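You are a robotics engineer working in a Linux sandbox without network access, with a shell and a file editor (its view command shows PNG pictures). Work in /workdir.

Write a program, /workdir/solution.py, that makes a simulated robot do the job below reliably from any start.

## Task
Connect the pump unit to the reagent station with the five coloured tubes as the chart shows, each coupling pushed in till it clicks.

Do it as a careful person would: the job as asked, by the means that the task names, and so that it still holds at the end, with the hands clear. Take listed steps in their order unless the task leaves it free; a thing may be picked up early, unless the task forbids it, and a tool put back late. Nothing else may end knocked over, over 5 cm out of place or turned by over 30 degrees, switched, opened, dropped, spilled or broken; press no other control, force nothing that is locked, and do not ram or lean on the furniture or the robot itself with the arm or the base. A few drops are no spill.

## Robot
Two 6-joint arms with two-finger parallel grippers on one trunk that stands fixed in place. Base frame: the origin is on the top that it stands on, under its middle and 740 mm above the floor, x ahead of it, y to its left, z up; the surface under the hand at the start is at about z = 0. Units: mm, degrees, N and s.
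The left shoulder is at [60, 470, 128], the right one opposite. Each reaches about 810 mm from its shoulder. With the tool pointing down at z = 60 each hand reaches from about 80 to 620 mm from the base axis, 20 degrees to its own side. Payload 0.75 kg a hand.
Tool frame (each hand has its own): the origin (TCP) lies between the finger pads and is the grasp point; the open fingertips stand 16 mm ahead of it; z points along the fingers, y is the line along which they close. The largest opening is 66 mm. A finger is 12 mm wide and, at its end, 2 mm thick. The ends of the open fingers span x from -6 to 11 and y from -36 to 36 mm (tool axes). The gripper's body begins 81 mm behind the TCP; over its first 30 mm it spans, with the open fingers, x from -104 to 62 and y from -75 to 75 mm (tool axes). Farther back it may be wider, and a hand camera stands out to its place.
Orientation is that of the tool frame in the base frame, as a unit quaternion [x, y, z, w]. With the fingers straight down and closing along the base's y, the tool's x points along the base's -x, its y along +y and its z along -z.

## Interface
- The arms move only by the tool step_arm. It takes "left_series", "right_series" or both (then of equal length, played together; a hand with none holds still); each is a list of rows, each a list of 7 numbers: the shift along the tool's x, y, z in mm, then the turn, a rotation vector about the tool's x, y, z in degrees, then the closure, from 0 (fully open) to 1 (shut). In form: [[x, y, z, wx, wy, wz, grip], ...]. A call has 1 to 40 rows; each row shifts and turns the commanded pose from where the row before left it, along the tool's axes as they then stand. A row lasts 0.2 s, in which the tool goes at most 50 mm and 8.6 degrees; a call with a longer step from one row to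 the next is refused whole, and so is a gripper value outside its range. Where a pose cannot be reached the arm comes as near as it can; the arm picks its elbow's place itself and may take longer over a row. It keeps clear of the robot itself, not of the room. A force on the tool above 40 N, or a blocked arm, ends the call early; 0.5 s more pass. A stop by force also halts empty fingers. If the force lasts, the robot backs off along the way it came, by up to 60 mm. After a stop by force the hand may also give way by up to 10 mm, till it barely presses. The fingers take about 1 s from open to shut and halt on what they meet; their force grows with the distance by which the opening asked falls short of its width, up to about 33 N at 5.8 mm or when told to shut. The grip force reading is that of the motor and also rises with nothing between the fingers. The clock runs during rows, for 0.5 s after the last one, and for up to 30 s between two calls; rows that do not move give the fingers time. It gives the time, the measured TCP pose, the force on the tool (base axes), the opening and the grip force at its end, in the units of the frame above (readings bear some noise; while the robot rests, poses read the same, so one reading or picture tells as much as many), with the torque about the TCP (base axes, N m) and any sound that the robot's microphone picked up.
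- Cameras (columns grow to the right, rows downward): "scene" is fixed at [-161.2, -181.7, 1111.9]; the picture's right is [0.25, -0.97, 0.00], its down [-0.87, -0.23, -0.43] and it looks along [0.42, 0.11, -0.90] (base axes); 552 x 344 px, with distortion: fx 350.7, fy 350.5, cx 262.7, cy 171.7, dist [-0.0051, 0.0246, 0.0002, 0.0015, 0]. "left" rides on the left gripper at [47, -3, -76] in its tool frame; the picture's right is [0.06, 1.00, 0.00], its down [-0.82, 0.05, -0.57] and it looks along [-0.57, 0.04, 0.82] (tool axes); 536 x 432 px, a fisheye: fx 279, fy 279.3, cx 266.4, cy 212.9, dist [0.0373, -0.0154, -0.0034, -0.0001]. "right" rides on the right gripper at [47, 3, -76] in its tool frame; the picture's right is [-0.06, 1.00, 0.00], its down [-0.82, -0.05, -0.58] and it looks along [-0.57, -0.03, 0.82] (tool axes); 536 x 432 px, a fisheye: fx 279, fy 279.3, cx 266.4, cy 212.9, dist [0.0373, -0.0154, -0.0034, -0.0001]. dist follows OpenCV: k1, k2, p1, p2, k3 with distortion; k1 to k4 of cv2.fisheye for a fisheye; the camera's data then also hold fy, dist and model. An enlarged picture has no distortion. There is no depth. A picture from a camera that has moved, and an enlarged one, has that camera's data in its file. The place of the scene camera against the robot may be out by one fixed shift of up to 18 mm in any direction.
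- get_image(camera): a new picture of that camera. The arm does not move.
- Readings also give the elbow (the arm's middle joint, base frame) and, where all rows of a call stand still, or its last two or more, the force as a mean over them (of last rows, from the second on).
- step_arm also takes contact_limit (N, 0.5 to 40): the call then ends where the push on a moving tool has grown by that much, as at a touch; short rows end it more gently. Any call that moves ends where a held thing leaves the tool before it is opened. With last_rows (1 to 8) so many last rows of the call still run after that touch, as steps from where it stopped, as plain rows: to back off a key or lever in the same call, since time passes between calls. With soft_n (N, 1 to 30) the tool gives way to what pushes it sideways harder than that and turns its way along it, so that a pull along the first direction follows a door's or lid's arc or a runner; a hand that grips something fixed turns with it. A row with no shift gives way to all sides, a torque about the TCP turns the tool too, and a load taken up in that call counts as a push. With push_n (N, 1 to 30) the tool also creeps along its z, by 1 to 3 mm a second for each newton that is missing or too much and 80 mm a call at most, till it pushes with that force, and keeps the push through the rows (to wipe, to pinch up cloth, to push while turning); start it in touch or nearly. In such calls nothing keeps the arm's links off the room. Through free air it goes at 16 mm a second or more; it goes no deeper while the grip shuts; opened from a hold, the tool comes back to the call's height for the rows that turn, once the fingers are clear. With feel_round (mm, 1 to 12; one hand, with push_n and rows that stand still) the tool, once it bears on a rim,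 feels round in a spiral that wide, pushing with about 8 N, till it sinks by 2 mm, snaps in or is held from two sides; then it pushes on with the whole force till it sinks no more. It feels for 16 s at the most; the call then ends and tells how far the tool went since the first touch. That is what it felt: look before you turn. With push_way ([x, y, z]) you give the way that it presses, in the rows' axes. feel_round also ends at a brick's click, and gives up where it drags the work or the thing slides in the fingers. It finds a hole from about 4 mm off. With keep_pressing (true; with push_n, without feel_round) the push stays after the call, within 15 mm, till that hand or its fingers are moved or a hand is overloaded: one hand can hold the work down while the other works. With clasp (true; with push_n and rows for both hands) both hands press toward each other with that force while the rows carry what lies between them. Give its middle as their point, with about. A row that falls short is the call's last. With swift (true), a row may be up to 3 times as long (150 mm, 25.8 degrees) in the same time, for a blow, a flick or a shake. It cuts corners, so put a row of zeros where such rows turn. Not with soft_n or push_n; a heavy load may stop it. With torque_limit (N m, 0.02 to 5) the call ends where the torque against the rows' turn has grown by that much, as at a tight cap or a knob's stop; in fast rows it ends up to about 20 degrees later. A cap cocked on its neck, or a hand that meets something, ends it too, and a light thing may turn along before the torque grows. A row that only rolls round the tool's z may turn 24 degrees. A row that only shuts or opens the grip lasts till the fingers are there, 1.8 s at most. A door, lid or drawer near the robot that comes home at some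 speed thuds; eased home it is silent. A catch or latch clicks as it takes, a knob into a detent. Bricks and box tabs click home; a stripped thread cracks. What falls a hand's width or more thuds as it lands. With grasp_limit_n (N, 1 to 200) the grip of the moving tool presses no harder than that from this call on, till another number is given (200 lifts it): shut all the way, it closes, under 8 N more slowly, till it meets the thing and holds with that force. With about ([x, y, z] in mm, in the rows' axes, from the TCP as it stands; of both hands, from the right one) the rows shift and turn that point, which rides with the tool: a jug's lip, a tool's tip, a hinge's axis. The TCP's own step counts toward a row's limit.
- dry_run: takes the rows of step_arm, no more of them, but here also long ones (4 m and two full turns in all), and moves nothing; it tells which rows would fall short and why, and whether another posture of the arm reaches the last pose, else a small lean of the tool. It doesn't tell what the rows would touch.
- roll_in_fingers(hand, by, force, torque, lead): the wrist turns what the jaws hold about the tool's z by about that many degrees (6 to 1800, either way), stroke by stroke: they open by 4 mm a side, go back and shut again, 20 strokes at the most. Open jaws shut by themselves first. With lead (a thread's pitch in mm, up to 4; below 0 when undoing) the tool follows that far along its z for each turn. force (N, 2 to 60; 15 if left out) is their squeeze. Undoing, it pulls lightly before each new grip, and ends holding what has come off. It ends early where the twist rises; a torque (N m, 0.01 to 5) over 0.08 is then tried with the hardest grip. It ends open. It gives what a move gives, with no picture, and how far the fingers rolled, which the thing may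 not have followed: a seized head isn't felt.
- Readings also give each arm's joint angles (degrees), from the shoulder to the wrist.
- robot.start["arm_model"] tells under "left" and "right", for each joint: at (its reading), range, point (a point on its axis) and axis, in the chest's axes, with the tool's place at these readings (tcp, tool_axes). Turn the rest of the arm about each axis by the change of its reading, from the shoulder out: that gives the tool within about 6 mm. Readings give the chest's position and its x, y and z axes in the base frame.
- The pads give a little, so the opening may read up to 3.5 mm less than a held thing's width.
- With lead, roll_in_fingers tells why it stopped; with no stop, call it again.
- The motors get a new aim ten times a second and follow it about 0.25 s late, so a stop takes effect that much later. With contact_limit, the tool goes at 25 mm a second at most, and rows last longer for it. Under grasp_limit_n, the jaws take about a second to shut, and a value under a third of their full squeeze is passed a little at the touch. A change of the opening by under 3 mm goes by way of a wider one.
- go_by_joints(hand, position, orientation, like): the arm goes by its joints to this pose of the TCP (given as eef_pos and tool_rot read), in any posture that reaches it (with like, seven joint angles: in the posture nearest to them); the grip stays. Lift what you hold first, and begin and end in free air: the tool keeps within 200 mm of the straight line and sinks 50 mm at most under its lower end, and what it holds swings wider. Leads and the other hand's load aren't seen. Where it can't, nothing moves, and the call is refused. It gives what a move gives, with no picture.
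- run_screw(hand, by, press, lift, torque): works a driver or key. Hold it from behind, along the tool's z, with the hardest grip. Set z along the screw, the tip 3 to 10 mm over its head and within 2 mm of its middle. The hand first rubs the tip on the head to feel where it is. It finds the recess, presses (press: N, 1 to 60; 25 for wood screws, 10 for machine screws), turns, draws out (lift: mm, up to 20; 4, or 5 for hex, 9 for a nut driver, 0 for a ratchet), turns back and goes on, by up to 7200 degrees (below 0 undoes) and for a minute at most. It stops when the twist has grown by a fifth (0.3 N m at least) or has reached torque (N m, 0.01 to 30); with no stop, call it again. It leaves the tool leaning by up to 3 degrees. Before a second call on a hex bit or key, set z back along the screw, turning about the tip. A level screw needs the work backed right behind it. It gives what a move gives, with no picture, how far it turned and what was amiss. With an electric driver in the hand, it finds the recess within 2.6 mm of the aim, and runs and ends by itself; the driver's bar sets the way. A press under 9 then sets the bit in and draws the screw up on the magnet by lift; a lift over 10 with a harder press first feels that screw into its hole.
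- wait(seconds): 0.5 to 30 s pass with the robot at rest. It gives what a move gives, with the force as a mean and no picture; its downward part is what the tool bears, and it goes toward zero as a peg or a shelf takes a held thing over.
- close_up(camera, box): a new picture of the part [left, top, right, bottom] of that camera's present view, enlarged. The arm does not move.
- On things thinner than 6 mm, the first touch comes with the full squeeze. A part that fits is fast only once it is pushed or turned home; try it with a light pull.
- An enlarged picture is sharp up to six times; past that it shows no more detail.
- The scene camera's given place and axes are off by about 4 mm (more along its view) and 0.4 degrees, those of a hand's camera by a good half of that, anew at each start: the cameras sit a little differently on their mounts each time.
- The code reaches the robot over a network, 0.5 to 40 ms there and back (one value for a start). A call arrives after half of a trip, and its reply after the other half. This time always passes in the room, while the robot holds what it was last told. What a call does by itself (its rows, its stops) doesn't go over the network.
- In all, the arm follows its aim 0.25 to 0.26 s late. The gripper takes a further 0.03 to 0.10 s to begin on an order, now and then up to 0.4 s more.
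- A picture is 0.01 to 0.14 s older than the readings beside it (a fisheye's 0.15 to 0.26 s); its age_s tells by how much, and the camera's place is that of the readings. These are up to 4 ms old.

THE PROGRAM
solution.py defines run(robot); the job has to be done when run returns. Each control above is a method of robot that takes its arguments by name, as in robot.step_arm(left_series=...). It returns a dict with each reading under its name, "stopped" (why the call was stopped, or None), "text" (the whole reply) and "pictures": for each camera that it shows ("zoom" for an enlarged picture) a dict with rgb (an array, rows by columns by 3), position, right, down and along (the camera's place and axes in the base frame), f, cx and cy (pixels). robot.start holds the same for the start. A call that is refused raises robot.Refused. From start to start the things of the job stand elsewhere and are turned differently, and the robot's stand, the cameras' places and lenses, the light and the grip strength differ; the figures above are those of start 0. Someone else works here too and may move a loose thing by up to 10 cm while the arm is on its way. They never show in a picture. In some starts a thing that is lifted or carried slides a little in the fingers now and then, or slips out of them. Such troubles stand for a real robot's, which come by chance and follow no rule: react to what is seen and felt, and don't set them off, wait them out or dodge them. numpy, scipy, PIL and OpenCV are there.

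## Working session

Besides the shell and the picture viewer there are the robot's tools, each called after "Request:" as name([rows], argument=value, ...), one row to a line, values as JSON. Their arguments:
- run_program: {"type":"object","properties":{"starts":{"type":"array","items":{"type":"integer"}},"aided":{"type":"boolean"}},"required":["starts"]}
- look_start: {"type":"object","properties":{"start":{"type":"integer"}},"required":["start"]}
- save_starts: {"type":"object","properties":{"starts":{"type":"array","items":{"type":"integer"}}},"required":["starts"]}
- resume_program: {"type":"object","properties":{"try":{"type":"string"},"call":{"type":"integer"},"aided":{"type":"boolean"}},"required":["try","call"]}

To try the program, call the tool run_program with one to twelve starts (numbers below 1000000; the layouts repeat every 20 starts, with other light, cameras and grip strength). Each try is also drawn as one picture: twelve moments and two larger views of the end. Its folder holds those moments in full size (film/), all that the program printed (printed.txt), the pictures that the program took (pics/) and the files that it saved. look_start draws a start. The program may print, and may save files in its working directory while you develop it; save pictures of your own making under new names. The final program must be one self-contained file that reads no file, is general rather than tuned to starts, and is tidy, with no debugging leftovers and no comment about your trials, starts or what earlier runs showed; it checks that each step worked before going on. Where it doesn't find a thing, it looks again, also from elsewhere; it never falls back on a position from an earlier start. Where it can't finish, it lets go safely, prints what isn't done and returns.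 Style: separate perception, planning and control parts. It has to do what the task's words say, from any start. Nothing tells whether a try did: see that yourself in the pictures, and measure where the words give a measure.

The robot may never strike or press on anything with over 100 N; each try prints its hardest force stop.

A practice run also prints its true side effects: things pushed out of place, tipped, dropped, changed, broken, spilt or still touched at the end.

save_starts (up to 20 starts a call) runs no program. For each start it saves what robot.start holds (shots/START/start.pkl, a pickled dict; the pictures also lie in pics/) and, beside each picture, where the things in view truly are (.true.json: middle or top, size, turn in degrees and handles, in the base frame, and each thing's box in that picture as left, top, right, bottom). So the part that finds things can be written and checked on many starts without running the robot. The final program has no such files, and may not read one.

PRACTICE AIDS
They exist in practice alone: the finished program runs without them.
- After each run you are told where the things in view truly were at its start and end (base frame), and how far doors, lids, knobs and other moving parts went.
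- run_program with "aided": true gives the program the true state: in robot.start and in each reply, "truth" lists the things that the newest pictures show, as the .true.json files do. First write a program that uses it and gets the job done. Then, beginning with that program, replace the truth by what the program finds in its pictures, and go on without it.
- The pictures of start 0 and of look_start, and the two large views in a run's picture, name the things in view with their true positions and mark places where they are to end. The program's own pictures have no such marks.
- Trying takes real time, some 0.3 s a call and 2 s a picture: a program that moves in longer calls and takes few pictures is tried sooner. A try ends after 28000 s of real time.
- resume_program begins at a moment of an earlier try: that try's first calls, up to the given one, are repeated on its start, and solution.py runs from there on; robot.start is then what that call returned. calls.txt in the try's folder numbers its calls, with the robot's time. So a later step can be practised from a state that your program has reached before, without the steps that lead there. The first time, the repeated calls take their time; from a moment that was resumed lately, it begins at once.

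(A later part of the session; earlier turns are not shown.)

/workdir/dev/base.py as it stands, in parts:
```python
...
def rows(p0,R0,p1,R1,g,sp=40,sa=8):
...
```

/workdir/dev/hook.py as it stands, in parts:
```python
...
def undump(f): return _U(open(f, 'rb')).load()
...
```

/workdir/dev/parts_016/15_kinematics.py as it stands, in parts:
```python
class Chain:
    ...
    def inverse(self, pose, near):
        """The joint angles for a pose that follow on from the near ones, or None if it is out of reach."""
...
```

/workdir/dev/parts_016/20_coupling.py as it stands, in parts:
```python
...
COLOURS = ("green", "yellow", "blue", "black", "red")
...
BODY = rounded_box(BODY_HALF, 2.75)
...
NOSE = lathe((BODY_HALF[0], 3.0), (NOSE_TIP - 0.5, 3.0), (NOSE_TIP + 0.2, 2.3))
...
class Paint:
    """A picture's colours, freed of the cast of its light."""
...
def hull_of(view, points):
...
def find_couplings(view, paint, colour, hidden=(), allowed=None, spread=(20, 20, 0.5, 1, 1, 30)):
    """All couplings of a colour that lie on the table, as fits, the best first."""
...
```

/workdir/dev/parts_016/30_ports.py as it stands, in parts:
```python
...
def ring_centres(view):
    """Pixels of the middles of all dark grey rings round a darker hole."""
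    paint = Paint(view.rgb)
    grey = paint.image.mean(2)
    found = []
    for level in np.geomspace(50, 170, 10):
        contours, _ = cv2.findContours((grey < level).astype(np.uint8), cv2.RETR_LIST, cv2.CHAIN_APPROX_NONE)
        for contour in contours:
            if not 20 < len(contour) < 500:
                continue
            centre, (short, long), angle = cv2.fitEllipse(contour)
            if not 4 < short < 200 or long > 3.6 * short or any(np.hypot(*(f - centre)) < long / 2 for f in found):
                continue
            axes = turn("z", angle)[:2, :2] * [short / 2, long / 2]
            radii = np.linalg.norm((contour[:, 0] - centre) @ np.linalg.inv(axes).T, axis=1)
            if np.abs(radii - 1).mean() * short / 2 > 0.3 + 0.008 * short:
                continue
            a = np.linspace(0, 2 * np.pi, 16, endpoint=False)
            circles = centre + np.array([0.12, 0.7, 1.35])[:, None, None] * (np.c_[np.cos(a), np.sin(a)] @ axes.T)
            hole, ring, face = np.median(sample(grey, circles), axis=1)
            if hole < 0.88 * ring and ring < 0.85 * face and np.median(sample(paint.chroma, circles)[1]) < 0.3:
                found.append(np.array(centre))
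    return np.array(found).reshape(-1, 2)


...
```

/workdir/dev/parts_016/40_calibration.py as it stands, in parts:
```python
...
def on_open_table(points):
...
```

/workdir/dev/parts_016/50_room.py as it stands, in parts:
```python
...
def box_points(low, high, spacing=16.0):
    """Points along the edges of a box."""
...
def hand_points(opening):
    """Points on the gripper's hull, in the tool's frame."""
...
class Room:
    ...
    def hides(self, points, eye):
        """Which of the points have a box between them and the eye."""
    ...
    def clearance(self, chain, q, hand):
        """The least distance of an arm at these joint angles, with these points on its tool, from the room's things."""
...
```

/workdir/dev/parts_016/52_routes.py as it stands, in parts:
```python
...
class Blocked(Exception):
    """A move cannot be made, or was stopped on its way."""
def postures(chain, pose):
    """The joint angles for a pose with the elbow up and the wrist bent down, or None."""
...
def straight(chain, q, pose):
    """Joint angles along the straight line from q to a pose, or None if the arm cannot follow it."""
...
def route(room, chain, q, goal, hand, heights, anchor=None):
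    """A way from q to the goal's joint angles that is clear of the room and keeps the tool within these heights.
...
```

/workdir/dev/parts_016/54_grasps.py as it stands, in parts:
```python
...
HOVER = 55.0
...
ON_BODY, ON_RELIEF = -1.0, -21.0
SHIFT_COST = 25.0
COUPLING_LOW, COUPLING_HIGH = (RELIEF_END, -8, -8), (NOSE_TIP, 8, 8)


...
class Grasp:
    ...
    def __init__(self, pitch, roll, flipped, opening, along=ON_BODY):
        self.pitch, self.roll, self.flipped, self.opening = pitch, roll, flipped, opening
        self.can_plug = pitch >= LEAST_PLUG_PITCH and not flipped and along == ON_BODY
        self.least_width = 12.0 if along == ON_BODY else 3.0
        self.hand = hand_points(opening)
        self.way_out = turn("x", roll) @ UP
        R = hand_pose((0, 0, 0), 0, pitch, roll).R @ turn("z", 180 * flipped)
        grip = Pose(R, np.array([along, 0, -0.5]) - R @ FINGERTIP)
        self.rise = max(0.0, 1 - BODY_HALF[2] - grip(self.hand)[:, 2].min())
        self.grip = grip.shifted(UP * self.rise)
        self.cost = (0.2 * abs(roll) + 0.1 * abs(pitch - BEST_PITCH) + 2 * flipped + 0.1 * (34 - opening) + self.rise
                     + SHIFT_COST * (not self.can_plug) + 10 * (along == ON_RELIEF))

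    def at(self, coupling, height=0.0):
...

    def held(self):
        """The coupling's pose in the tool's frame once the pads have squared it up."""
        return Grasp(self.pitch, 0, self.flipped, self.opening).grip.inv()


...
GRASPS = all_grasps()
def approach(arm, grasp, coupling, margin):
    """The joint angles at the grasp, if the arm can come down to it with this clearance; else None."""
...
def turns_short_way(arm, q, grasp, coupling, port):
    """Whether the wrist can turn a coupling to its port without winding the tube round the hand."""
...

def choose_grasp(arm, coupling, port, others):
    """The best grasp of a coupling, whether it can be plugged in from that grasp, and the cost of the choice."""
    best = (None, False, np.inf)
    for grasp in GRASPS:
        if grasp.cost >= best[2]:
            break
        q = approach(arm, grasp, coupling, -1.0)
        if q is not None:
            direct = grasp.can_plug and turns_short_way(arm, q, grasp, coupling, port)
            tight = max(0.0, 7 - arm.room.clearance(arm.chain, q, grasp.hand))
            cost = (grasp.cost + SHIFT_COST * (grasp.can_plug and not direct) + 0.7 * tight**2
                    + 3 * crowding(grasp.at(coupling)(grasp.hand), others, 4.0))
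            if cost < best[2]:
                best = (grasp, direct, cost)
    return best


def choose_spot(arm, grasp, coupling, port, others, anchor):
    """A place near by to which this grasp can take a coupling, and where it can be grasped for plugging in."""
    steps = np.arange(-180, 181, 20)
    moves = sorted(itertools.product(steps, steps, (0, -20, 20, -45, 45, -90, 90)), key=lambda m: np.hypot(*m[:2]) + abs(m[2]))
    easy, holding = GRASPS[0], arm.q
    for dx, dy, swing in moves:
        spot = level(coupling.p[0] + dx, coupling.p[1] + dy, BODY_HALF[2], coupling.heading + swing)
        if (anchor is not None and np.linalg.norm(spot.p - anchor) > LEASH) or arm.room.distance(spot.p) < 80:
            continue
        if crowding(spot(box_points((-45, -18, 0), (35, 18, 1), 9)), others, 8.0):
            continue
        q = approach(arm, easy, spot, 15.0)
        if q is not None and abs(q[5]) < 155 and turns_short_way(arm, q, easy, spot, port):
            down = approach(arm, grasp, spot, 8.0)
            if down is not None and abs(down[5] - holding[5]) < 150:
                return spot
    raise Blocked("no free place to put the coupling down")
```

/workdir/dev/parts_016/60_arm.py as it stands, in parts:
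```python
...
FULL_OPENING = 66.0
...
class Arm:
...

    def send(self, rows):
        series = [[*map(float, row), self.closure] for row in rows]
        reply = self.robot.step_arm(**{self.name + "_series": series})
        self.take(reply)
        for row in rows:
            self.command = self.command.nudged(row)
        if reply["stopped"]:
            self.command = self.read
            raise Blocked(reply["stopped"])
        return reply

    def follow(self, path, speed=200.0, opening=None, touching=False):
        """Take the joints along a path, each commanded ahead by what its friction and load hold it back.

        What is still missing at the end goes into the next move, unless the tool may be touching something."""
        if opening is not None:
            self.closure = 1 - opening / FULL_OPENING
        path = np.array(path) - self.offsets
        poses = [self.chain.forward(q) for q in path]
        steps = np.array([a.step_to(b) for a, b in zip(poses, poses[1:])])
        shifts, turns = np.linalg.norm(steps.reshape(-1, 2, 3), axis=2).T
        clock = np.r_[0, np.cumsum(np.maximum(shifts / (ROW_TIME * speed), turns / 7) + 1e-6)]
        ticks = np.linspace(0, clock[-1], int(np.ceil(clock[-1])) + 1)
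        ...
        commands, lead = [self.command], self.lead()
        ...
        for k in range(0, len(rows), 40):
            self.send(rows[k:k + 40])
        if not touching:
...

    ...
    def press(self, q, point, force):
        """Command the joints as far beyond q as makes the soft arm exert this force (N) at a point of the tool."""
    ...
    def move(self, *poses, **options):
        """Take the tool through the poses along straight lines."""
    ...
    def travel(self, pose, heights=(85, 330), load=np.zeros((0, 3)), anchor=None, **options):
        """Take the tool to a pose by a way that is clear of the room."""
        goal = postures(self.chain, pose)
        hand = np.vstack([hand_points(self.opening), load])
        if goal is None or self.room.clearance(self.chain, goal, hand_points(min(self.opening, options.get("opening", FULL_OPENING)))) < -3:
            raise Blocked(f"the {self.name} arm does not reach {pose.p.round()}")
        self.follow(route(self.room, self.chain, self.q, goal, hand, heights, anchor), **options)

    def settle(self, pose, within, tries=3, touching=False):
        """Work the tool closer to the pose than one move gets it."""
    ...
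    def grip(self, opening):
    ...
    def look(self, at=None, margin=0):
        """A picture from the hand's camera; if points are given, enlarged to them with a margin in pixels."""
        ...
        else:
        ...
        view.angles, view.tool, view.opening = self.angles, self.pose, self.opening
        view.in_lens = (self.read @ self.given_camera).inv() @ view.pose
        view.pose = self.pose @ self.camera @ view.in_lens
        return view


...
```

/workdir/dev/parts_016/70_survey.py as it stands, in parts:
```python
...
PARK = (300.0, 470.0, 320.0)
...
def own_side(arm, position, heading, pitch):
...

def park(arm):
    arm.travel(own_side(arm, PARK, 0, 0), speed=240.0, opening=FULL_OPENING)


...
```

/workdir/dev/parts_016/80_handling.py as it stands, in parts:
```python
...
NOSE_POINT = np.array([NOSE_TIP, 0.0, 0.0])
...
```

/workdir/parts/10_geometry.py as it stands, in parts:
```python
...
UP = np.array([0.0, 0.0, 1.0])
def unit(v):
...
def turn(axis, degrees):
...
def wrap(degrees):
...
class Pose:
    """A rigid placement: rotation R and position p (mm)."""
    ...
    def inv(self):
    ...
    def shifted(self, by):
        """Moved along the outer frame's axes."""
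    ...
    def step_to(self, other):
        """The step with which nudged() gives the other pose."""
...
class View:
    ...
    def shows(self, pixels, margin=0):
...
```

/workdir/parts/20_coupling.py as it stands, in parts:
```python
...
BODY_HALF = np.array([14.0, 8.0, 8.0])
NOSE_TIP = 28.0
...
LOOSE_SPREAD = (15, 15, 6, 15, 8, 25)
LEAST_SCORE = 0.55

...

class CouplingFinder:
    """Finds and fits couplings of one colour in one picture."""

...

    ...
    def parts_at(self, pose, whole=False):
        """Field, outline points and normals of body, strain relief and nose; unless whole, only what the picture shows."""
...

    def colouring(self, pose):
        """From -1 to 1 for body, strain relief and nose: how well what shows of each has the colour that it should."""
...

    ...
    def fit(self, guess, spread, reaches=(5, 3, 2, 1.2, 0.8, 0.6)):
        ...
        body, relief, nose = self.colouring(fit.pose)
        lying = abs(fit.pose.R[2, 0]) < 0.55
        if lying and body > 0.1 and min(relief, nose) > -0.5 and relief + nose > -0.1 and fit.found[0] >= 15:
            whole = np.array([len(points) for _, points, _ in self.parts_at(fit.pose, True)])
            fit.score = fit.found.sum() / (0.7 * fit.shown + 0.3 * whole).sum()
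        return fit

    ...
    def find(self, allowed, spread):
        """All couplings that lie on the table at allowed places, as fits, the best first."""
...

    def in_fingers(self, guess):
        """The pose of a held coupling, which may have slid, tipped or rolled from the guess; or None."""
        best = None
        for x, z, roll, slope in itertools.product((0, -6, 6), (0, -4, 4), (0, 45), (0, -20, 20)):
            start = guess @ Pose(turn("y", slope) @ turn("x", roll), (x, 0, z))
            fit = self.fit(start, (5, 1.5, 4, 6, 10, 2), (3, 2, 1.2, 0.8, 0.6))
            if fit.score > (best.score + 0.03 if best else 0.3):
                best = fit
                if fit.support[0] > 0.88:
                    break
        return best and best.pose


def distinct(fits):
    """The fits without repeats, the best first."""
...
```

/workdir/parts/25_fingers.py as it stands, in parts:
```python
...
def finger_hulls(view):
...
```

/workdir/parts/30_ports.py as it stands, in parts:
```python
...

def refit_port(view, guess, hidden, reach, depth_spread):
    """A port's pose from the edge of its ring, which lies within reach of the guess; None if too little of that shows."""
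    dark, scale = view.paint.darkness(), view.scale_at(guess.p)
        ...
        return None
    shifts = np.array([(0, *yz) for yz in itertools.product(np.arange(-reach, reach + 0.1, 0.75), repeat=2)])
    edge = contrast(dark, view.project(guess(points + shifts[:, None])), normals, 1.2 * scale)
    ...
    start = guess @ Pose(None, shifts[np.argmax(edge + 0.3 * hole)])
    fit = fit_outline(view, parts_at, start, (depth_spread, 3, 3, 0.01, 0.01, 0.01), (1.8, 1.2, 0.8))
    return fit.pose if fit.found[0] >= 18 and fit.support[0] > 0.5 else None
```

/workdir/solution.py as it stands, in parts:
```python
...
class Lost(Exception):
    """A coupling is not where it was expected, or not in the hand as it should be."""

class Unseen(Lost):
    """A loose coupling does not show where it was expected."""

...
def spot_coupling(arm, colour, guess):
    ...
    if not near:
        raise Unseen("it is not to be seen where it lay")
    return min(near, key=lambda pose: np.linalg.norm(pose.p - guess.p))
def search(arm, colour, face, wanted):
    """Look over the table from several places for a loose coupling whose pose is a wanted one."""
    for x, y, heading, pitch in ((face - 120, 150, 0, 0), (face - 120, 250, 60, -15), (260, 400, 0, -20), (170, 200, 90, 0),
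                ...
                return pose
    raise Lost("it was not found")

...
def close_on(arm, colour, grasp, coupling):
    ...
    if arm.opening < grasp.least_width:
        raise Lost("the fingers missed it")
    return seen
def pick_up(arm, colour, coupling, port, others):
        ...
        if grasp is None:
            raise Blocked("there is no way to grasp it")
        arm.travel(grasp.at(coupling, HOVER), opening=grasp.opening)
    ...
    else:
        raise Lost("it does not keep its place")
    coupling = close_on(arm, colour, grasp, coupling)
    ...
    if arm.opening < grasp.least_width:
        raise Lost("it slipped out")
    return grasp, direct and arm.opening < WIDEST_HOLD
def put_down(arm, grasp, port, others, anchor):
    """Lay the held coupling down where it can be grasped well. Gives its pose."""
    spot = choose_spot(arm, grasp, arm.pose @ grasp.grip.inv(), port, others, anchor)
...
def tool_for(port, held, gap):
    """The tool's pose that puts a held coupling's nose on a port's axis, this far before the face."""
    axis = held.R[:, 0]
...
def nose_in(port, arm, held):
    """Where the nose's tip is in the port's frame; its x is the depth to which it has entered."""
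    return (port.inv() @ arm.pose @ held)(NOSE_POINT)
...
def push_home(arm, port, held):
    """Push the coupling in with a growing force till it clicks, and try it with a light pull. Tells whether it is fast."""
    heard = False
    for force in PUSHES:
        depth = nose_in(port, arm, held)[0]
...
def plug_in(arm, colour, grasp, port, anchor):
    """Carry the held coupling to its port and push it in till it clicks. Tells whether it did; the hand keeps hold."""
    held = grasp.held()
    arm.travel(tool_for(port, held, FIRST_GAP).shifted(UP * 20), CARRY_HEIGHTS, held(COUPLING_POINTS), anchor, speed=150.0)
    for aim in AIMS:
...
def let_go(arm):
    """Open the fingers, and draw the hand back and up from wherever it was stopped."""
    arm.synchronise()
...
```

```bash
cd /workdir && cat > dev/t18.py <<'E'
exec(open('/workdir/dev/P.py').read())
np.set_printoptions(precision=1,suppress=True,linewidth=220)
for run in sorted(glob.glob('runs/'+sys.argv[1]+'_*')):
    L=undump(run+'/log.pkl'); push=None
    for e in L:
        k=e['kind']
        if k=='pick': col=e['colour']; arm=e['arm']
        if k=='send': last=e
        if k=='push': push=e; d=[(push['port'].inv()@last['pose']@push['held'])(NOSE_POINT)]; snap=None
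        if k=='send' and push:
            d.append((push['port'].inv()@e['pose']@push['held'])(NOSE_POINT))
            if 'snap' in e['text']: snap=len(d)-1
        if k=='pushed':
            d=np.array(d); print(run[-2:],last['call'],arm[0],col[:3],'ok ' if e['ok'] else 'MISS',snap,d[:,0],d[-1,1:]); push=None
E
python3 dev/t18.py 016 | head -130
```

```text
t0 74 r gre ok  3 [ 1.9  4.3  8.2 12.6 13.2 13.2] [0.1 0.4]
t0 133 r red ok  3 [ 1.5  4.9  8.6 13.8 13.8 13.8] [ 0.4 -0.1]
t0 184 l bla ok  3 [ 1.4  4.1  9.  13.1 13.6 13.5] [0.6 0.4]
t0 231 l red ok  3 [ 2.2  6.8  9.5 13.9 14.3 14.2] [ 0.2 -0.2]
t0 278 r blu MISS None [0.2 0.8] [-0.2 -0.4]
t0 290 r blu MISS None [0.5 2. ] [-0.4  0.4]
t0 306 r blu ok  3 [ 1.   6.4  8.4 13.  13.1 13. ] [-1.4  0.4]
t0 408 r yel ok  3 [-0.4  2.7  6.4 11.  11.1 10.9] [-0.2  1.1]
t0 441 r bla ok  3 [ 0.9  4.7  8.1 13.5 13.6 13.4] [ 0.4 -0.1]
t0 489 l yel ok  4 [ 2.2  4.1  6.2  8.3 11.8 11.9 11.7] [-0.1  1.1]
t0 522 l blu ok  5 [ 0.6  3.5  6.4  9.  11.6 13.1 13.4 13.3] [0.2 2.4]
12 78 l bla ok  3 [ 2.   3.4  7.8 13.2 13.3 13.2] [ 0.5 -0.4]
12 122 l red ok  3 [ 2.   4.   8.7 14.  14.  14. ] [ 0.5 -0.4]
12 165 r red ok  3 [ 0.9  3.7  8.  11.7 12.  12. ] [-0.3 -0.1]
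12 262 l gre ok  3 [ 3.   7.4 12.1 13.6 13.6 13.6] [ 0.1 -0.2]
12 291 r bla MISS None [0.5 0.6] [ 0.2 -1.8]
12 338 r bla MISS None [-0.5 -0.4] [ 0.1 -1.6]
12 374 r bla MISS None [-0.9 -0.9] [ 2.  -4.2]
12 385 r bla MISS None [-0.4 -0.3] [-0.1 -1.4]
12 412 r bla MISS None [-0.7 -0.7] [-0.4 -3.7]
12 420 r bla MISS None [-3.6 -3.6] [ 2.4 -4.2]
12 477 l blu ok  3 [ 1.9  4.5  8.4 13.9 13.9 13.9] [-0.1  0. ]
12 508 r gre ok  4 [ 0.4  3.4  7.8  9.5 13.5 13.4 13.4] [0.  1.3]
12 537 l yel ok  3 [ 0.4  5.6  8.4 12.5 12.5 12.4] [0.1 0.2]
12 567 r blu ok  3 [ 1.3  3.8  8.2 13.3 13.4 13.3] [-0.2  0.5]
12 593 r yel MISS None [-2.9 -2.9] [ 0.4 -3.3]
12 601 r yel MISS None [-2.1 -1.6] [0.5 0.2]
12 610 r yel MISS None [-2.3 -2.3] [ 1.3 -3.7]
12 624 r yel ok  3 [-1.1  3.5  6.9 11.  10.8 10.8] [2.  1.3]
12 700 r bla MISS None [-0.1 -0.1] [ 0.  -2.7]
12 734 r bla ok  4 [ 2.4  6.4  9.8 13.4 14.5 14.4 14.3] [ 0.5 -0.6]
13 77 l blu ok  5 [ 1.8  3.9  7.1  9.7 12.4 13.8 14.  14. ] [0.1 1.2]
13 125 r blu ok  3 [ 3.   6.2  8.7 13.5 13.3 13.3] [0.1 0. ]
13 171 l red ok  3 [ 1.9  7.8 10.6 14.6 14.4 14.4] [ 0.5 -0.1]
13 201 r red ok  3 [ 1.2  4.8  8.8 13.8 13.7 13.8] [-0.1 -0.1]
13 230 l gre ok  4 [ 1.9  3.8  7.7 11.4 13.7 13.6 13.6] [-0.3  0.2]
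13 263 r gre ok  4 [ 1.3  3.9  8.  11.7 13.7 13.3 13.4] [-0.3  0.8]
13 292 l bla ok  3 [ 2.7  6.5  9.2 13.5 13.3 13.3] [-0.2  0. ]
13 322 r bla ok  4 [ 2.   4.   8.3 12.6 14.3 14.  14. ] [-0.  -0.1]
13 346 l yel MISS None [-1. -1.] [-2.8 -2.1]
13 358 l yel ok  3 [ 2.   5.4  7.9 13.  12.9 12.9] [-0.5  1. ]
13 382 r yel MISS None [-1.1  2.2] [-0.2  0.5]
13 397 r yel ok  3 [ 1.7  3.7  7.2 12.  11.9 11.9] [-0.   0.5]
14 71 l red ok  3 [ 2.1  4.8  8.7 14.4 14.4 14.4] [-0.4 -0.3]
14 101 r red ok  3 [ 2.2  4.5  8.5 13.2 13.1 13.1] [-0.2  0.5]
14 132 r blu ok  3 [ 0.8  4.8  7.6 11.4 12.3 12.3] [-0.4  0.6]
14 157 l blu MISS None [0.1 1.4] [0.5 0. ]
14 167 l blu MISS None [0.4 1.6] [ 0.5 -0.3]
14 180 l blu ok  3 [ 0.4  3.7  7.3 12.2 12.4 12.4] [-1.2  0.3]
14 210 l bla ok  3 [ 0.9  4.5  9.  13.9 13.9 13.9] [ 0.5 -0.4]
14 239 r yel MISS None [-1.7 -1.3] [ 1.  -2.4]
14 271 r yel ok  3 [-0.5  3.2  6.3 11.2 11.2 11.2] [-0.   0.4]
14 303 r bla ok  4 [ 2.8  6.3  9.1 12.3 13.9 13.9 13.9] [-0.1  0. ]
14 328 l yel MISS None [-0.3  0.5] [-0.6  0.2]
14 340 l yel ok  3 [ 1.9  3.6  8.2 12.8 12.8 12.8] [0.4 0.6]
14 373 r gre ok  3 [ 1.7  4.3  8.2 12.2 12.3 12.3] [-0.4  0.1]
14 402 l gre ok  3 [ 2.3  6.9  9.8 14.3 14.3 14.2] [-0.1  0.1]
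15 78 l bla MISS None [0.2 0.4] [ 0.2 -3.1]
15 94 l bla ok  4 [ 1.9  4.1  7.4 11.9 14.  13.8 13.8] [ 0.4 -0.3]
15 127 r red ok  4 [ 1.5  4.8  8.3 12.3 14.3 14.1 14.1] [0.2 0.4]
15 160 l red ok  3 [ 1.9  7.1 12.  14.2 14.3 14.2] [0.7 0.2]
15 194 r bla ok  3 [ 2.4  4.7  8.7 14.3 14.2 14.2] [ 0.5 -0.6]
15 227 l gre ok  3 [ 0.5  4.1  7.7 12.2 12.4 12.3] [-0.2  0.2]
15 280 r gre ok  4 [ 1.5  3.9  7.7 11.7 13.7 13.4 13.4] [ 0.2 -0. ]
15 333 r blu ok  3 [-0.2  4.9  8.5 12.3 12.1 12.1] [0.2 0.3]
15 362 r yel ok  3 [-0.1  3.1  6.8 12.1 12.1 12.1] [-0.6  0. ]
15 393 l blu ok  3 [-0.7  2.5  6.9 12.4 12.3 12.3] [-0.4 -0. ]
15 424 l yel ok  3 [ 1.8  4.5  6.9 12.2 12.  12. ] [0.3 0.2]
16 75 r red ok  4 [ 2.7  5.4  8.2 11.4 13.5 13.6 13.6] [-0.3  0.2]
16 123 l red ok  3 [ 2.3  5.6  9.6 14.5 14.7 14.6] [-0.  -0.2]
16 154 r blu ok  4 [ 1.5  4.5  6.9  9.3 13.1 13.2 13.1] [-0.   0.2]
16 183 l blu MISS None [-0.4 -0.4] [-2.6  1. ]
16 198 l blu ok  3 [ 2.1  6.3  8.9 13.6 13.7 13.7] [-0.   0.2]
16 229 l gre ok  4 [ 1.5  4.4  8.  11.2 13.7 13.7 13.7] [0.1 0.4]
16 277 r bla ok  3 [ 3.9  7.6 13.3 14.4 14.6 14.5] [ 0.1 -0.7]
16 308 r gre ok  3 [ 2.8  6.1  8.5 13.2 13.4 13.3] [-0.2  0.1]
16 339 l bla ok  3 [ 1.8  5.   9.  14.1 14.4 14.3] [-0.3 -0.1]
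16 365 l yel MISS None [-0.1  0.4] [-0.6 -0.5]
16 378 l yel ok  4 [ 1.6  4.8  7.5  8.8 11.9 12.2 12.2] [-0.5  0.1]
16 406 r yel ok  2 [ 2.2  6.2 10.9 11.5 11.4] [0.3 0.4]
t3 99 r blu ok  3 [ 1.1  4.6  6.8 11.5 12.3 12. ] [-0.   0.4]
t3 130 l red ok  4 [ 2.1  4.2  7.8  9.6 13.6 13.6 13.6] [0.2 0. ]
t3 162 r red ok  3 [ 1.8  4.5  8.3 12.9 14.2 14. ] [ 0.  -0.1]
t3 192 l blu ok  3 [ 2.2  5.1  8.2 12.9 13.1 12.9] [-0.1  0.1]
t3 223 l bla ok  3 [ 2.1  4.8  8.7 14.  14.  14. ] [ 0.1 -0.2]
t3 320 r bla ok  3 [ 2.8  5.9  9.4 13.3 13.7 13.7] [ 0.4 -0.5]
t3 349 l gre ok  3 [ 2.   6.1  8.9 13.3 13.3 13.3] [-0.2 -0.2]
t3 379 r gre ok  3 [ 1.4  4.4  8.1 12.4 13.5 13.3] [-0.2  0.1]
t3 407 l yel ok  3 [ 2.5  6.   8.6 12.9 12.9 12.9] [-0.1  0.3]
t3 431 r yel MISS None [0.  2.4] [0.2 0.7]
t3 440 r yel MISS None [-0.   2.4] [0.1 0.9]
t3 450 r yel MISS None [-0.4  0. ] [-1.  -0.4]
t3 462 r yel ok  3 [ 0.4  3.6  6.8 11.5 12.1 11.9] [1.2 0.5]
t5 72 r red ok  3 [ 0.9  3.8  7.4 12.7 12.7 12.7] [0.4 0.5]
t5 150 l red MISS None [1.2 1.7] [-0.4 -0.9]
t5 164 l red MISS None [0.2 0.3] [-2.1 -1. ]
t5 179 l red ok  3 [ 1.3  3.7  7.8 12.9 13.4 13.4] [-0.7 -0.6]
t5 222 r blu ok  3 [ 1.6  4.   7.5 13.  12.8 12.9] [0.1 0.5]
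t5 267 l bla ok  3 [ 1.8  3.7  7.8 13.4 13.6 13.6] [ 0.6 -0.7]
t5 309 l blu ok  3 [ 1.1  4.1  8.1 12.9 13.1 13.1] [0.1 0.4]
t5 364 r gre ok  3 [ 2.3  6.8  9.3 13.4 13.2 13.2] [0.1 0.2]
t5 401 l yel MISS None [-1.2 -0.2] [-0.5  0.6]
t5 415 l yel ok  3 [ 1.2  2.9  6.5 11.3 11.2 11.1] [0.  0.6]
t5 440 r yel MISS None [-3.9 -3.8] [ 1.3 -4.8]
t5 453 r yel ok  4 [ 0.6  3.3  6.4  8.7 12.7 12.4 12.4] [-0.3  1.1]
t5 484 l gre ok  3 [ 2.3  4.7  8.4 13.9 13.7 13.7] [0.2 0.1]
t7 72 r red ok  4 [ 1.9  3.7  7.7 11.6 13.8 13.5 13.5] [-0.1 -0.2]
t7 212 l red ok  3 [ 1.1  4.8  8.8 14.1 14.2 14.2] [ 0.6 -0.5]
t7 296 l blu MISS None [0.5 0.8] [-0.7 -1.1]
t7 310 l blu ok  3 [ 1.8  4.8  8.3 13.9 13.9 13.9] [ 0.2 -0.3]
t7 486 r bla ok  3 [ 1.9  5.9  9.9 13.4 13.5 13.6] [ 0.2 -0.4]
t7 525 r gre MISS None [0.8 1.7] [-0.2 -0.2]
t7 553 r gre ok  3 [ 2.4  4.4  8.1 13.  12.9 12.9] [0.3 0.3]
t7 582 l gre ok  3 [ 1.   4.2  8.1 12.6 12.9 12.9] [ 0.2 -0. ]
t7 678 l yel ok  4 [ 1.4  4.4  6.5  7.7 10.8 11.1 11.2] [-0.5  0.5]
t7 849 r yel MISS None [-0.4  2.4] [-0.1  0.2]
t7 902 r yel MISS None [-0.7 -0.2] [ 0.3 -0.6]
t7 957 r yel ok  3 [-0.2  3.8  6.8 11.6 11.5 11.5] [0.5 0.7]
t7 1013 l bla MISS None [ 2.4  5.5  5.5  5.5  5.5  5.5 -9.1  3.8] [-1.2  0.7]
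t7 1073 l bla ok  3 [ 1.4  4.6  8.7 14.3 14.3 14.3] [1.2 0.4]
t9 73 r red MISS None [-1.5 -0.1] [ 3.6 -0.6]
t9 82 r red MISS None [-3.1 -1.3] [ 3.2 -0.6]
t9 94 r red MISS None [-1.6  0.1] [ 1.4 -0.4]
t9 148 l gre ok  3 [ 1.5  4.7  8.6 13.8 13.8 13.8] [-0.   0.4]
t9 176 l blu ok  3 [ 2.3  6.3  9.1 14.1 14.  14. ] [0.  0.2]
t9 206 r gre ok  4 [ 0.5  3.2  6.8 10.3 12.4 12.1 12.2] [0.1 0.8]
t9 250 l red ok  3 [ 1.5  4.6  9.  14.1 13.6 13.7] [0.3 0.1]
t9 294 r blu MISS None [-1.1 -0.7] [ 0.6 -0.3]
t9 361 r blu ok  3 [ 1.   5.7  8.5 13.2 13.  13. ] [0.3 0.3]
t9 405 l yel ok  3 [ 0.4  3.3  7.4 12.4 12.3 12.4] [0.2 0.6]
```

```bash
cd /workdir && cat > dev/t19.py <<'E'
# new held + port fits from the first look -> nose position when seated
exec(open('/workdir/dev/P.py').read())
np.set_printoptions(precision=1,suppress=True,linewidth=220)
R={}
for run in sorted(glob.glob('runs/016_*')):
    L=undump(run+'/log.pkl'); push=None
    for e in L:
        k=e['kind']
        if k=='pick': col=e['colour']; arm=e['arm']
        if k=='view': view=e['view']
        if k=='fit' and e['args'][2][0]==5: hg=e['args'][1][0]
        if k=='ring' and e['args'][3][0]==9: first=(view,hg,e['args'][0])
        if k=='send': last=e
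        if k=='push': push=e
        if k=='pushed' and e['ok'] and not (run.endswith('t7') and arm=='left'):
            v,g,pg=first; F=CouplingFinder(v,col); h=F.in_fingers(g)
            p=h and refit_port(v,pg,finger_hulls(v)+[hull_of(v,h(part)) for part in (BODY,NOSE)],9,2.5); v.__dict__.pop('paint',0)
            if not p: print('fail',run,last['call']); continue
            held=v.tool.inv()@h
            n=(p.inv()@last['pose']@held)(NOSE_POINT); n0=(pg.inv()@last['pose']@held)(NOSE_POINT); old=(push['port'].inv()@last['pose']@push['held'])(NOSE_POINT)
            R.setdefault(col,[]).append(np.r_[n,n0[0],old,pg.step_to(p)[0]])
for c,r in R.items(): r=np.array(r); print(c,len(r),np.median(r,0),r.std(0)); print('    ',r[:,0])
E
python3 dev/t19.py
```

```text
green 18 [13.3 -0.2  0.3 13.  13.4  0.   0.2 -0.3] [0.6 0.3 0.4 1.3 0.5 0.2 0.4 1.4]
     [13.2 13.3 13.9 14.1 13.9 12.4 14.3 12.4 13.  14.2 13.6 13.2 13.2 13.4 13.4 13.1 14.1 12.5]
red 18 [14.5  0.1 -0.1 14.1 13.8  0.1 -0.1 -0.1] [0.6 0.2 0.3 1.  0.6 0.4 0.3 1.2]
     [13.8 15.  14.6 12.7 14.6 14.4 15.5 13.7 14.5 15.1 14.2 14.8 14.3 14.3 13.3 14.8 13.9 14.7]
black 17 [13.9  0.1 -0.1 13.5 13.9  0.4 -0.3 -0.1] [0.7 0.4 0.5 1.3 0.4 0.3 0.3 1.3]
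     [14.6 13.1 14.  13.4 14.  13.5 13.9 13.2 14.8 14.3 13.2 14.8 13.9 14.  13.7 13.  15.4]
blue 18 [13.3  0.1  0.3 13.2 13.1 -0.   0.3 -0.1] [0.4 0.4 0.6 1.1 0.6 0.4 0.6 1.3]
     [13.3 13.1 13.8 13.4 13.9 13.3 13.1 13.5 13.3 13.2 13.1 13.8 12.7 13.7 12.8 13.3 14.  12.6]
yellow 19 [12.7  0.2  0.3 12.4 11.9 -0.   0.5 -0.3] [0.6 0.5 0.4 1.4 0.8 0.6 0.4 1.4]
     [12.1 12.5 13.3 12.4 13.6 12.6 12.2 13.4 12.9 13.1 12.7 12.6 13.2 12.5 12.1 12.7 12.7 12.8 10.7]
```

```bash
cd /workdir && python3 - <<'E'
import re
def sub(p,old,new,cnt=1):
    s=open(p).read(); assert old in s,(p,old); open(p,'w').write(s.replace(old,new))
# couplings
p='parts/20_coupling.py'; s=open(p).read()
s=s[:s.index('    def in_fingers')]+'''    def in_fingers(self, guess):
        """The pose of a held coupling, which may have slid, tipped or rolled from the guess; or None."""
        best = None
        for roll, slope, x, z in itertools.product((0, 45), (0, -20, 20), (0, -6, 6), (0, -4, 4)):
            fit = self.fit(guess @ Pose(turn("y", slope) @ turn("x", roll), (x, 0, z)), HELD_SPREAD, (3, 2, 1.2, 0.8, 0.6))
            if fit.score > (best.score + 0.03 if best else 0.45) and fit.support[0] > 0.65 and fit.support[1] > 0.4:
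                best = fit
                if min(fit.support[:2]) > 0.85:
                    break
        return best and best.pose


'''+s[s.index('def distinct'):]
s=s.replace('LEAST_SCORE = 0.55','HELD_SPREAD = (5, 1.5, 4, 6, 10, 2)\nLEAST_SCORE = 0.55')
s=s.replace('''    def colouring(self, pose):''','''    def in_sight(self, pose):
        """The share of a coupling's outline that the picture would show at this pose."""
        shown, whole = (sum(len(points) for _, points, _ in self.parts_at(pose, whole)) for whole in (False, True))
        return shown / max(whole, 1)

    def colouring(self, pose):''')
s=s.replace('''            whole = np.array([len(points) for _, points, _ in self.parts_at(fit.pose, True)])
            fit.score = fit.found.sum() / (0.7 * fit.shown + 0.3 * whole).sum()
''','''            share = self.in_sight(fit.pose)
            fit.score = fit.found.sum() / fit.shown.sum() * share / (0.3 + 0.7 * share) - 0.001 * abs(roll_of(fit.pose))
''')
s=s.replace('''class CouplingFinder:''','''def roll_of(coupling):
    """How far a coupling is rolled from lying flat on one of its four sides (degrees)."""
    return (np.degrees(np.arctan2(coupling.R[2, 1], coupling.R[2, 2])) + 45) % 90 - 45


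class CouplingFinder:''')
s=s.replace("lying = abs(fit.pose.R[2, 0]) < 0.55\n        if lying and body","if abs(fit.pose.R[2, 0]) < 0.6 and body")
open(p,'w').write(s)

sub('parts/40_calibration.py','''        paint = Paint(view.rgb)
        hidden = finger_hulls(view) if arm else ()
        spread = (20, 20, 15, 4, 4, 30) if arm else (20, 20, 0.5, 1, 1, 30)
        for colour in COLOURS:
            for fit in find_couplings(view, paint, colour, hidden, on_open_table, spread)[:2]:
                if fit.score > 0.85:
''','''        spread = (20, 20, 15, 3, 3, 30) if arm else DISTANT_SPREAD
        for colour in COLOURS:
            for fit in CouplingFinder(view, colour).find(on_open_table, spread)[:2]:
                if fit.score > 0.82:
''')
sub('parts/20_coupling.py','HELD_SPREAD =','DISTANT_SPREAD = (20, 20, 0.4, 1, 1, 30)\nHELD_SPREAD =')

# arm
p='parts/60_arm.py'
sub(p,'''    def send(self, rows):
        series = [[*map(float, row), self.closure] for row in rows]
        reply = self.robot.step_arm(**{self.name + "_series": series})
''','''    def send(self, rows, **limits):
        series = [[*map(float, row), self.closure] for row in rows]
        reply = self.robot.step_arm(**{self.name + "_series": series}, **limits)
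''')
sub(p,"def follow(self, path, speed=200.0, opening=None, touching=False):","def follow(self, path, speed=200.0, opening=None, touching=False, **limits):")
sub(p,"self.send(rows[k:k + 40])","self.send(rows[k:k + 40], **limits)")
sub(p,'''        goal = postures(self.chain, pose)
        hand = np.vstack([hand_points(self.opening), load])
        if goal is None or self.room.clearance(self.chain, goal, hand_points(min(self.opening, options.get("opening", FULL_OPENING)))) < -3:
            raise Blocked(f"the {self.name} arm does not reach {pose.p.round()}")
        self.follow(route(self.room, self.chain, self.q, goal, hand, heights, anchor), **options)
''','''        if not self.has_room_at(pose, options.get("opening", self.opening), -3.0):
            raise Blocked(f"the {self.name} arm does not reach {pose.p.round()}")
        hand = np.vstack([hand_points(self.opening), load])
        self.follow(route(self.room, self.chain, self.q, postures(self.chain, pose), hand, heights, anchor), **options)

    def has_room_at(self, pose, opening, margin):
        q = postures(self.chain, pose)
        return q is not None and self.room.clearance(self.chain, q, hand_points(opening)) >= margin

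    def withdraw(self, shifts, speed=100.0):
        """Move by the first of the shifts that leaves the arm room, or else by the one that leaves it the most."""
        hand = hand_points(self.opening)
        ways = [way for way in (straight(self.chain, self.q, self.pose.shifted(shift)) for shift in shifts) if way]
        if not ways:
            raise Blocked(f"the {self.name} arm cannot draw back")
        self.follow(max(ways, key=lambda way: min(2.0, self.room.clearance(self.chain, way[-1], hand))), speed)
''')
sub(p,'''        view.in_lens = (self.read @ self.given_camera).inv() @ view.pose
''','''        view.in_lens = Pose() if at is None else Pose((self.read @ self.given_camera).R.T @ view.pose.R)
''')

# grasps
p='parts/54_grasps.py'
sub(p,'''def choose_grasp(arm, coupling, port, others):
    """The best grasp of a coupling, whether it can be plugged in from that grasp, and the cost of the choice."""
    best = (None, False, np.inf)
    for grasp in GRASPS:
        if grasp.cost >= best[2]:
            break
        q = approach(arm, grasp, coupling, -1.0)
        if q is not None:
            direct = grasp.can_plug and turns_short_way(arm, q, grasp, coupling, port)
            tight = max(0.0, 7 - arm.room.clearance(arm.chain, q, grasp.hand))
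            cost = (grasp.cost + SHIFT_COST * (grasp.can_plug and not direct) + 0.7 * tight**2
                    + 3 * crowding(grasp.at(coupling)(grasp.hand), others, 4.0))
            if cost < best[2]:
                best = (grasp, direct, cost)
    return best
''','''def choose_grasp(arm, coupling, port, others, failed):
    """The best grasp of a coupling (None if there is none), and whether it can be plugged in from that grasp.

    Grasps that are like the failed ones, or whose pads would meet the body's edges and not its sides, count as worse."""
    best, least = (None, False), np.inf
    for grasp in GRASPS:
        askew = abs((roll_of(coupling) - grasp.roll + 45) % 90 - 45) * (grasp.along == ON_BODY)
        cost = grasp.cost + 0.6 * max(0.0, askew - 25) + 6 * sum(map(grasp.is_like, failed))
        q = approach(arm, grasp, coupling, -1.0) if cost < least else None
        if q is not None:
            direct = grasp.can_plug and turns_short_way(arm, q, grasp, coupling, port)
            tight = max(0.0, 7 - arm.room.clearance(arm.chain, q, grasp.hand))
            cost += SHIFT_COST * (grasp.can_plug and not direct) + 0.7 * tight**2 + 3 * grasp.crowding(coupling, others)
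            if cost < least:
                best, least = (grasp, direct), cost
    return best
''')
sub(p,'''        self.pitch, self.roll, self.flipped, self.opening = pitch, roll, flipped, opening
''','''        self.pitch, self.roll, self.flipped, self.opening, self.along = pitch, roll, flipped, opening, along
''')
sub(p,'''    def held(self):
''','''    def is_like(self, other):
        return (self.flipped, self.along) == (other.flipped, other.along) and abs(self.roll - other.roll) < 15

    def crowding(self, coupling, others):
        return crowding(self.at(coupling)(self.hand), others, 4.0)

    def held(self):
''')
sub(p,'''    for dx, dy, swing in moves:
''','''    for dx, dy, swing in (move for move in moves if np.hypot(*move[:2]) >= LEAST_MOVE):
''')
sub(p,'SHIFT_COST = 25.0\n','SHIFT_COST = 25.0\nLEAST_MOVE = 35.0\n')
sub('parts/70_survey.py','''def park(arm):
    arm.travel(own_side(arm, PARK, 0, 0), speed=240.0, opening=FULL_OPENING)
''','''def park(arm):
    arm.travel(own_side(arm, PARK, 0, 0), speed=240.0, opening=FULL_OPENING)
''')
E
cat > parts/80_handling.py <<'E'
# ---------------------------------------------------------------- skills: handling a coupling

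WIDEST_HOLD = 17.0
CARRY_HEIGHTS = (70, 125)
GENTLE_STOP = 25.0
SEATED = 14.0
LOOK_GAP, LOOK_DROP, LAST_GAP = 30.0, 7.0, 5.0
PUSHES = (8.0, 16.0, 24.0, 31.0, 37.0)
TEST_PULL = 10.0
AIMS = [(0, 0, 0), (0, 0, 0), (0, 1.3, 0), (0, -1.3, 0), (0, 0, 1.3), (0, 0, -1.3)]
SIGHT_LINE = np.array([1.0, 0.0, -0.4])
NOSE_POINT = np.array([NOSE_TIP, 0.0, 0.0])
COUPLING_POINTS = box_points(COUPLING_LOW, COUPLING_HIGH)


class Lost(Exception):
    """A coupling is not where it was expected, or not in the hand as it should be."""


class Unseen(Lost):
    """A loose coupling does not show where it was expected."""


def in_plain_view(room, view):
    return lambda places: on_open_table(places) & ~room.hides(places, view.pose.p)


def loose_in_view(arm, colour):
    view = arm.look()
    fits = CouplingFinder(view, colour).find(in_plain_view(arm.room, view), LOOSE_SPREAD)
    return [fit.pose for fit in fits if fit.pose.p[2] < 40]


def loose_near(arm, colour, guess):
    """A close look at a loose coupling: its pose, None if it is not there, or the guess if the fingers hide that place."""
    view = arm.look(guess.p, 110)
    finder = CouplingFinder(view, colour)
    seen = finder.near(guess, in_plain_view(arm.room, view))
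    return guess if seen is None and finder.in_sight(guess) < 0.5 else seen


def spot_coupling(arm, colour, guess):
    """Where the hand's camera sees a loose coupling: at the guessed pose, or else anywhere round it."""
    seen = loose_near(arm, colour, guess)
    if seen is not None and seen is not guess:
        return seen
    near = [pose for pose in loose_in_view(arm, colour) if np.linalg.norm(pose.p - guess.p) < 160]
    if not near:
        raise Unseen("it is not to be seen where it lay")
    return min(near, key=lambda pose: np.linalg.norm(pose.p - guess.p))


def search(arm, colour, face, wanted):
    """Look over the table from several places for a loose coupling whose pose is a wanted one."""
    for x, y, heading, pitch in ((face - 120, 150, 0, 0), (face - 120, 250, 60, -15), (260, 400, 0, -20), (170, 200, 90, 0),
                                 (200, 150, 0, -45), (face - 120, 0, 0, 0), (200, 0, 0, -45)):
        with contextlib.suppress(Blocked):
            arm.travel(own_side(arm, (x, y, 150), heading, pitch), opening=FULL_OPENING)
            for pose in filter(wanted, loose_in_view(arm, colour)):
                return pose
    raise Lost("it was not found")


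def differs(a, b, shift, degrees):
    return np.linalg.norm(a.p - b.p) > shift or abs(wrap(a.heading - b.heading)) > degrees


def hover_over(arm, colour, coupling, choose):
    """Bring the open hand over a coupling, and choose the grasp anew for as long as it is not as it was thought to lie.

    Gives the coupling's pose, the grasp, and whether it can be plugged in from that grasp."""
    for _ in range(4):
        grasp, direct = choose(coupling)
        if grasp is None:
            raise Blocked("there is no way to grasp it")
        arm.travel(grasp.at(coupling, HOVER), opening=grasp.opening)
        planned, coupling = coupling, spot_coupling(arm, colour, coupling)
        if not differs(planned, coupling, 15, 12):
            grasp_now, direct_now = choose(coupling)
            if grasp_now is not None and grasp_now.is_like(grasp) and abs(grasp_now.pitch - grasp.pitch) < 20:
                return coupling, grasp_now, direct_now
            if approach(arm, grasp, coupling, -2.0) is not None and abs(roll_of(coupling) - roll_of(planned)) < 20:
                return coupling, grasp, direct
    raise Lost("it does not keep its place")


def pick_up(arm, colour, grasp, coupling):
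    """Come down on a coupling by sight from above it, shut the fingers and lift it."""
    arm.move(grasp.at(coupling, 18), speed=90.0, opening=grasp.opening)
    seen = loose_near(arm, colour, coupling)
    if seen is None or differs(coupling, seen, 8, 10):
        raise Lost("it is no longer where the fingers are coming down")
    arm.settle(grasp.at(seen, 18), 2.0)
    arm.move(grasp.at(seen), speed=25.0, touching=True, contact_limit=GENTLE_STOP)
    arm.settle(grasp.at(seen), 1.3, 2, touching=True)
    arm.grip(0)
    if arm.opening < grasp.least_width:
        raise Lost("the fingers missed it")
    arm.move(grasp.at(seen, HOVER), speed=100.0)
    check_hold(arm, grasp)


def check_hold(arm, grasp):
    if arm.opening < grasp.least_width:
        raise Lost("it slipped out")


def put_down(arm, grasp, port, others, anchor):
    """Lay the held coupling down where it can be grasped well. Gives its pose."""
    spot = choose_spot(arm, grasp, arm.pose @ grasp.grip.inv(), port, others, anchor)
    arm.travel(grasp.at(spot, HOVER), CARRY_HEIGHTS, grasp.grip.inv()(COUPLING_POINTS), anchor, speed=130.0)
    check_hold(arm, grasp)
    arm.move(grasp.at(spot, 20), speed=100.0)
    with contextlib.suppress(Blocked):
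        arm.move(grasp.at(spot, 4), speed=25.0, touching=True, contact_limit=GENTLE_STOP)
    arm.grip(30)
    arm.move(grasp.at(spot, HOVER), speed=120.0)
    return spot


def tool_for(port, held, gap):
    """The tool's pose that puts a held coupling's nose on a port's axis, this far before the face."""
    axis = held.R[:, 0]
    across = unit(np.array([0, 1, 0]) - axis * axis[1])
    squared = Pose(np.column_stack([axis, across, np.cross(axis, across)]), held.p)
    return port @ Pose(None, (-NOSE_TIP - gap, 0, 0)) @ squared.inv()


def nose_in(port, arm, held):
    """Where the nose's tip is in the port's frame; its x is the depth to which it has entered."""
    return (port.inv() @ arm.pose @ held)(NOSE_POINT)


def take_sight(arm, colour, port, held):
    """See the held coupling and its port in one picture, from a little below so that the one does not hide the other.

    Gives the port's pose and the coupling's in the tool; or None if either does not show, or if the hand
    has no room to push the coupling home as it holds it."""
    for drop in (LOOK_DROP, 2 * LOOK_DROP):
        arm.settle(tool_for(port, held, LOOK_GAP).shifted(-UP * drop), 3.0)
        view = arm.look([port.p, (arm.pose @ held).p], 70)
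        coupling = CouplingFinder(view, colour).in_fingers(view.tool @ held)
        if coupling is not None:
            held = view.tool.inv() @ coupling
            seen = refit_port(view, port, finger_hulls(view) + [hull_of(view, coupling(part)) for part in (BODY, NOSE)])
            if seen is not None:
                return (seen, held) if arm.has_room_at(tool_for(seen, held, -SEATED), arm.opening, 0.0) else None
    return None


def line_up(arm, port, held):
    """Bring the nose close before the hole, in short steps that make up for the joints' friction."""
    arm.move(tool_for(port, held, 14), speed=60.0)
    for gap in np.linspace(LAST_GAP + 2, LAST_GAP - 2, 5):
        arm.move(tool_for(port, held, gap), speed=30.0)
        if np.linalg.norm(nose_in(port, arm, held)[1:]) < 0.7:
            break


def clicked(reply):
    return any(line.startswith("heard") and ("snap" in line or "click" in line) for line in reply["text"].splitlines())


def push_home(arm, port, held):
    """Push the coupling in with a growing force till it clicks, and try it with a light pull.

    Tells whether it is fast, and the depth that the nose reached."""
    arm.move(tool_for(port, held, -3), speed=25.0, touching=True)
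    depth, heard = nose_in(port, arm, held)[0], False
    for force in PUSHES:
        q = arm.chain.inverse(arm.pose.shifted(port.R[:, 0] * min(5.0, SEATED - depth)), arm.q)
        heard = clicked(arm.press(q, port.p, port.R[:, 0] * force))
        depth = nose_in(port, arm, held)[0]
        if heard:
            break
        if depth < (4.5 if force > PUSHES[0] else 0.5):
            return False, depth
    home = arm.q
    arm.press(home, port.p, -port.R[:, 0] * TEST_PULL)
    fast = nose_in(port, arm, held)[0] > depth - 2
    arm.press(home, port.p, np.zeros(3))
    return fast and (heard or depth > SEATED - 1), depth


def plug_in(arm, colour, grasp, port, anchor):
    """Carry the held coupling to its port and push it in till it clicks. Tells whether it did; the hand keeps hold.

    Where the nose meets the face tells how far off the distances in the picture are, and the next aim allows for that."""
    held, misjudged = grasp.held(), 0.0
    arrivals = [tool_for(port, held, LOOK_GAP).shifted(UP * up) for up in (20, 10, 0, -LOOK_DROP)]
    arrival = next((pose for pose in arrivals if arm.has_room_at(pose, arm.opening, 2.0)), arrivals[-1])
    arm.travel(arrival, CARRY_HEIGHTS, held(COUPLING_POINTS), anchor, speed=150.0)
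    for aim in AIMS:
        sight = take_sight(arm, colour, port, held)
        check_hold(arm, grasp)
        if sight is None:
            break
        seen, held = sight
        target = seen @ Pose(None, aim + misjudged * SIGHT_LINE)
        line_up(arm, target, held)
        fast, depth = push_home(arm, target, held)
        if fast:
            return True
        if depth < 4.5:
            misjudged = np.clip(misjudged + 0.6 * (depth - 1), -4, 3)
        arm.move(tool_for(target, held, 10), speed=60.0)
    arm.withdraw([UP * up - port.R[:, 0] * back for back, up in ((10, 25), (0, 15), (0, 5))], 60.0)
    return False


def release(arm, port):
    arm.grip(32)
    arm.withdraw([UP * up - port.R[:, 0] * back for back, up in ((30, 45), (15, 35), (5, 28), (5, 20))])


def let_go(arm):
    """Open the fingers, and draw the hand back and up from wherever it was stopped."""
    arm.grip(max(32, arm.opening))
    with contextlib.suppress(Blocked):
        arm.withdraw([UP * up - arm.pose.R[:, 2] * back for back, up in ((30, 25), (0, 40), (20, 0), (0, 20))])


def seat_of(port):
    return port @ Pose(None, (-BODY_HALF[0], 0, 0))


def is_seated(view, colour, port):
    finder = CouplingFinder(view, colour)
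    fits = (finder.fit(seat_of(port) @ Pose(turn("x", roll)), (4, 3, 3, 10, 1.5, 1.5)) for roll in (0, 45))
    return any(fit.support[0] > 0.65 and fit.found[0] >= 20 and np.linalg.norm(seat_of(port).p - fit.pose.p) < 7 for fit in fits)
E
python3 - <<'E'
def sub(p,old,new):
    s=open(p).read(); assert old in s,(p,old); open(p,'w').write(s.replace(old,new))
p='/workdir/parts/30_ports.py'
sub(p,'''def refit_port(view, guess, hidden, reach, depth_spread):
    """A port's pose from the edge of its ring, which lies within reach of the guess; None if too little of that shows."""''','''def refit_port(view, guess, hidden):
    """A port's pose from the edge of its ring, which lies near the guess; None if too little of that edge shows."""''')
sub(p,"np.arange(-reach, reach + 0.1, 0.75)","np.arange(-9, 9.1, 0.75)")
sub(p,"(depth_spread, 3, 3,","(2.5, 3, 3,")
E
grep -n "synchronise" parts/*
```

```text
parts/60_arm.py:42:    def synchronise(self):
parts/70_survey.py:91:        arm.synchronise()
```

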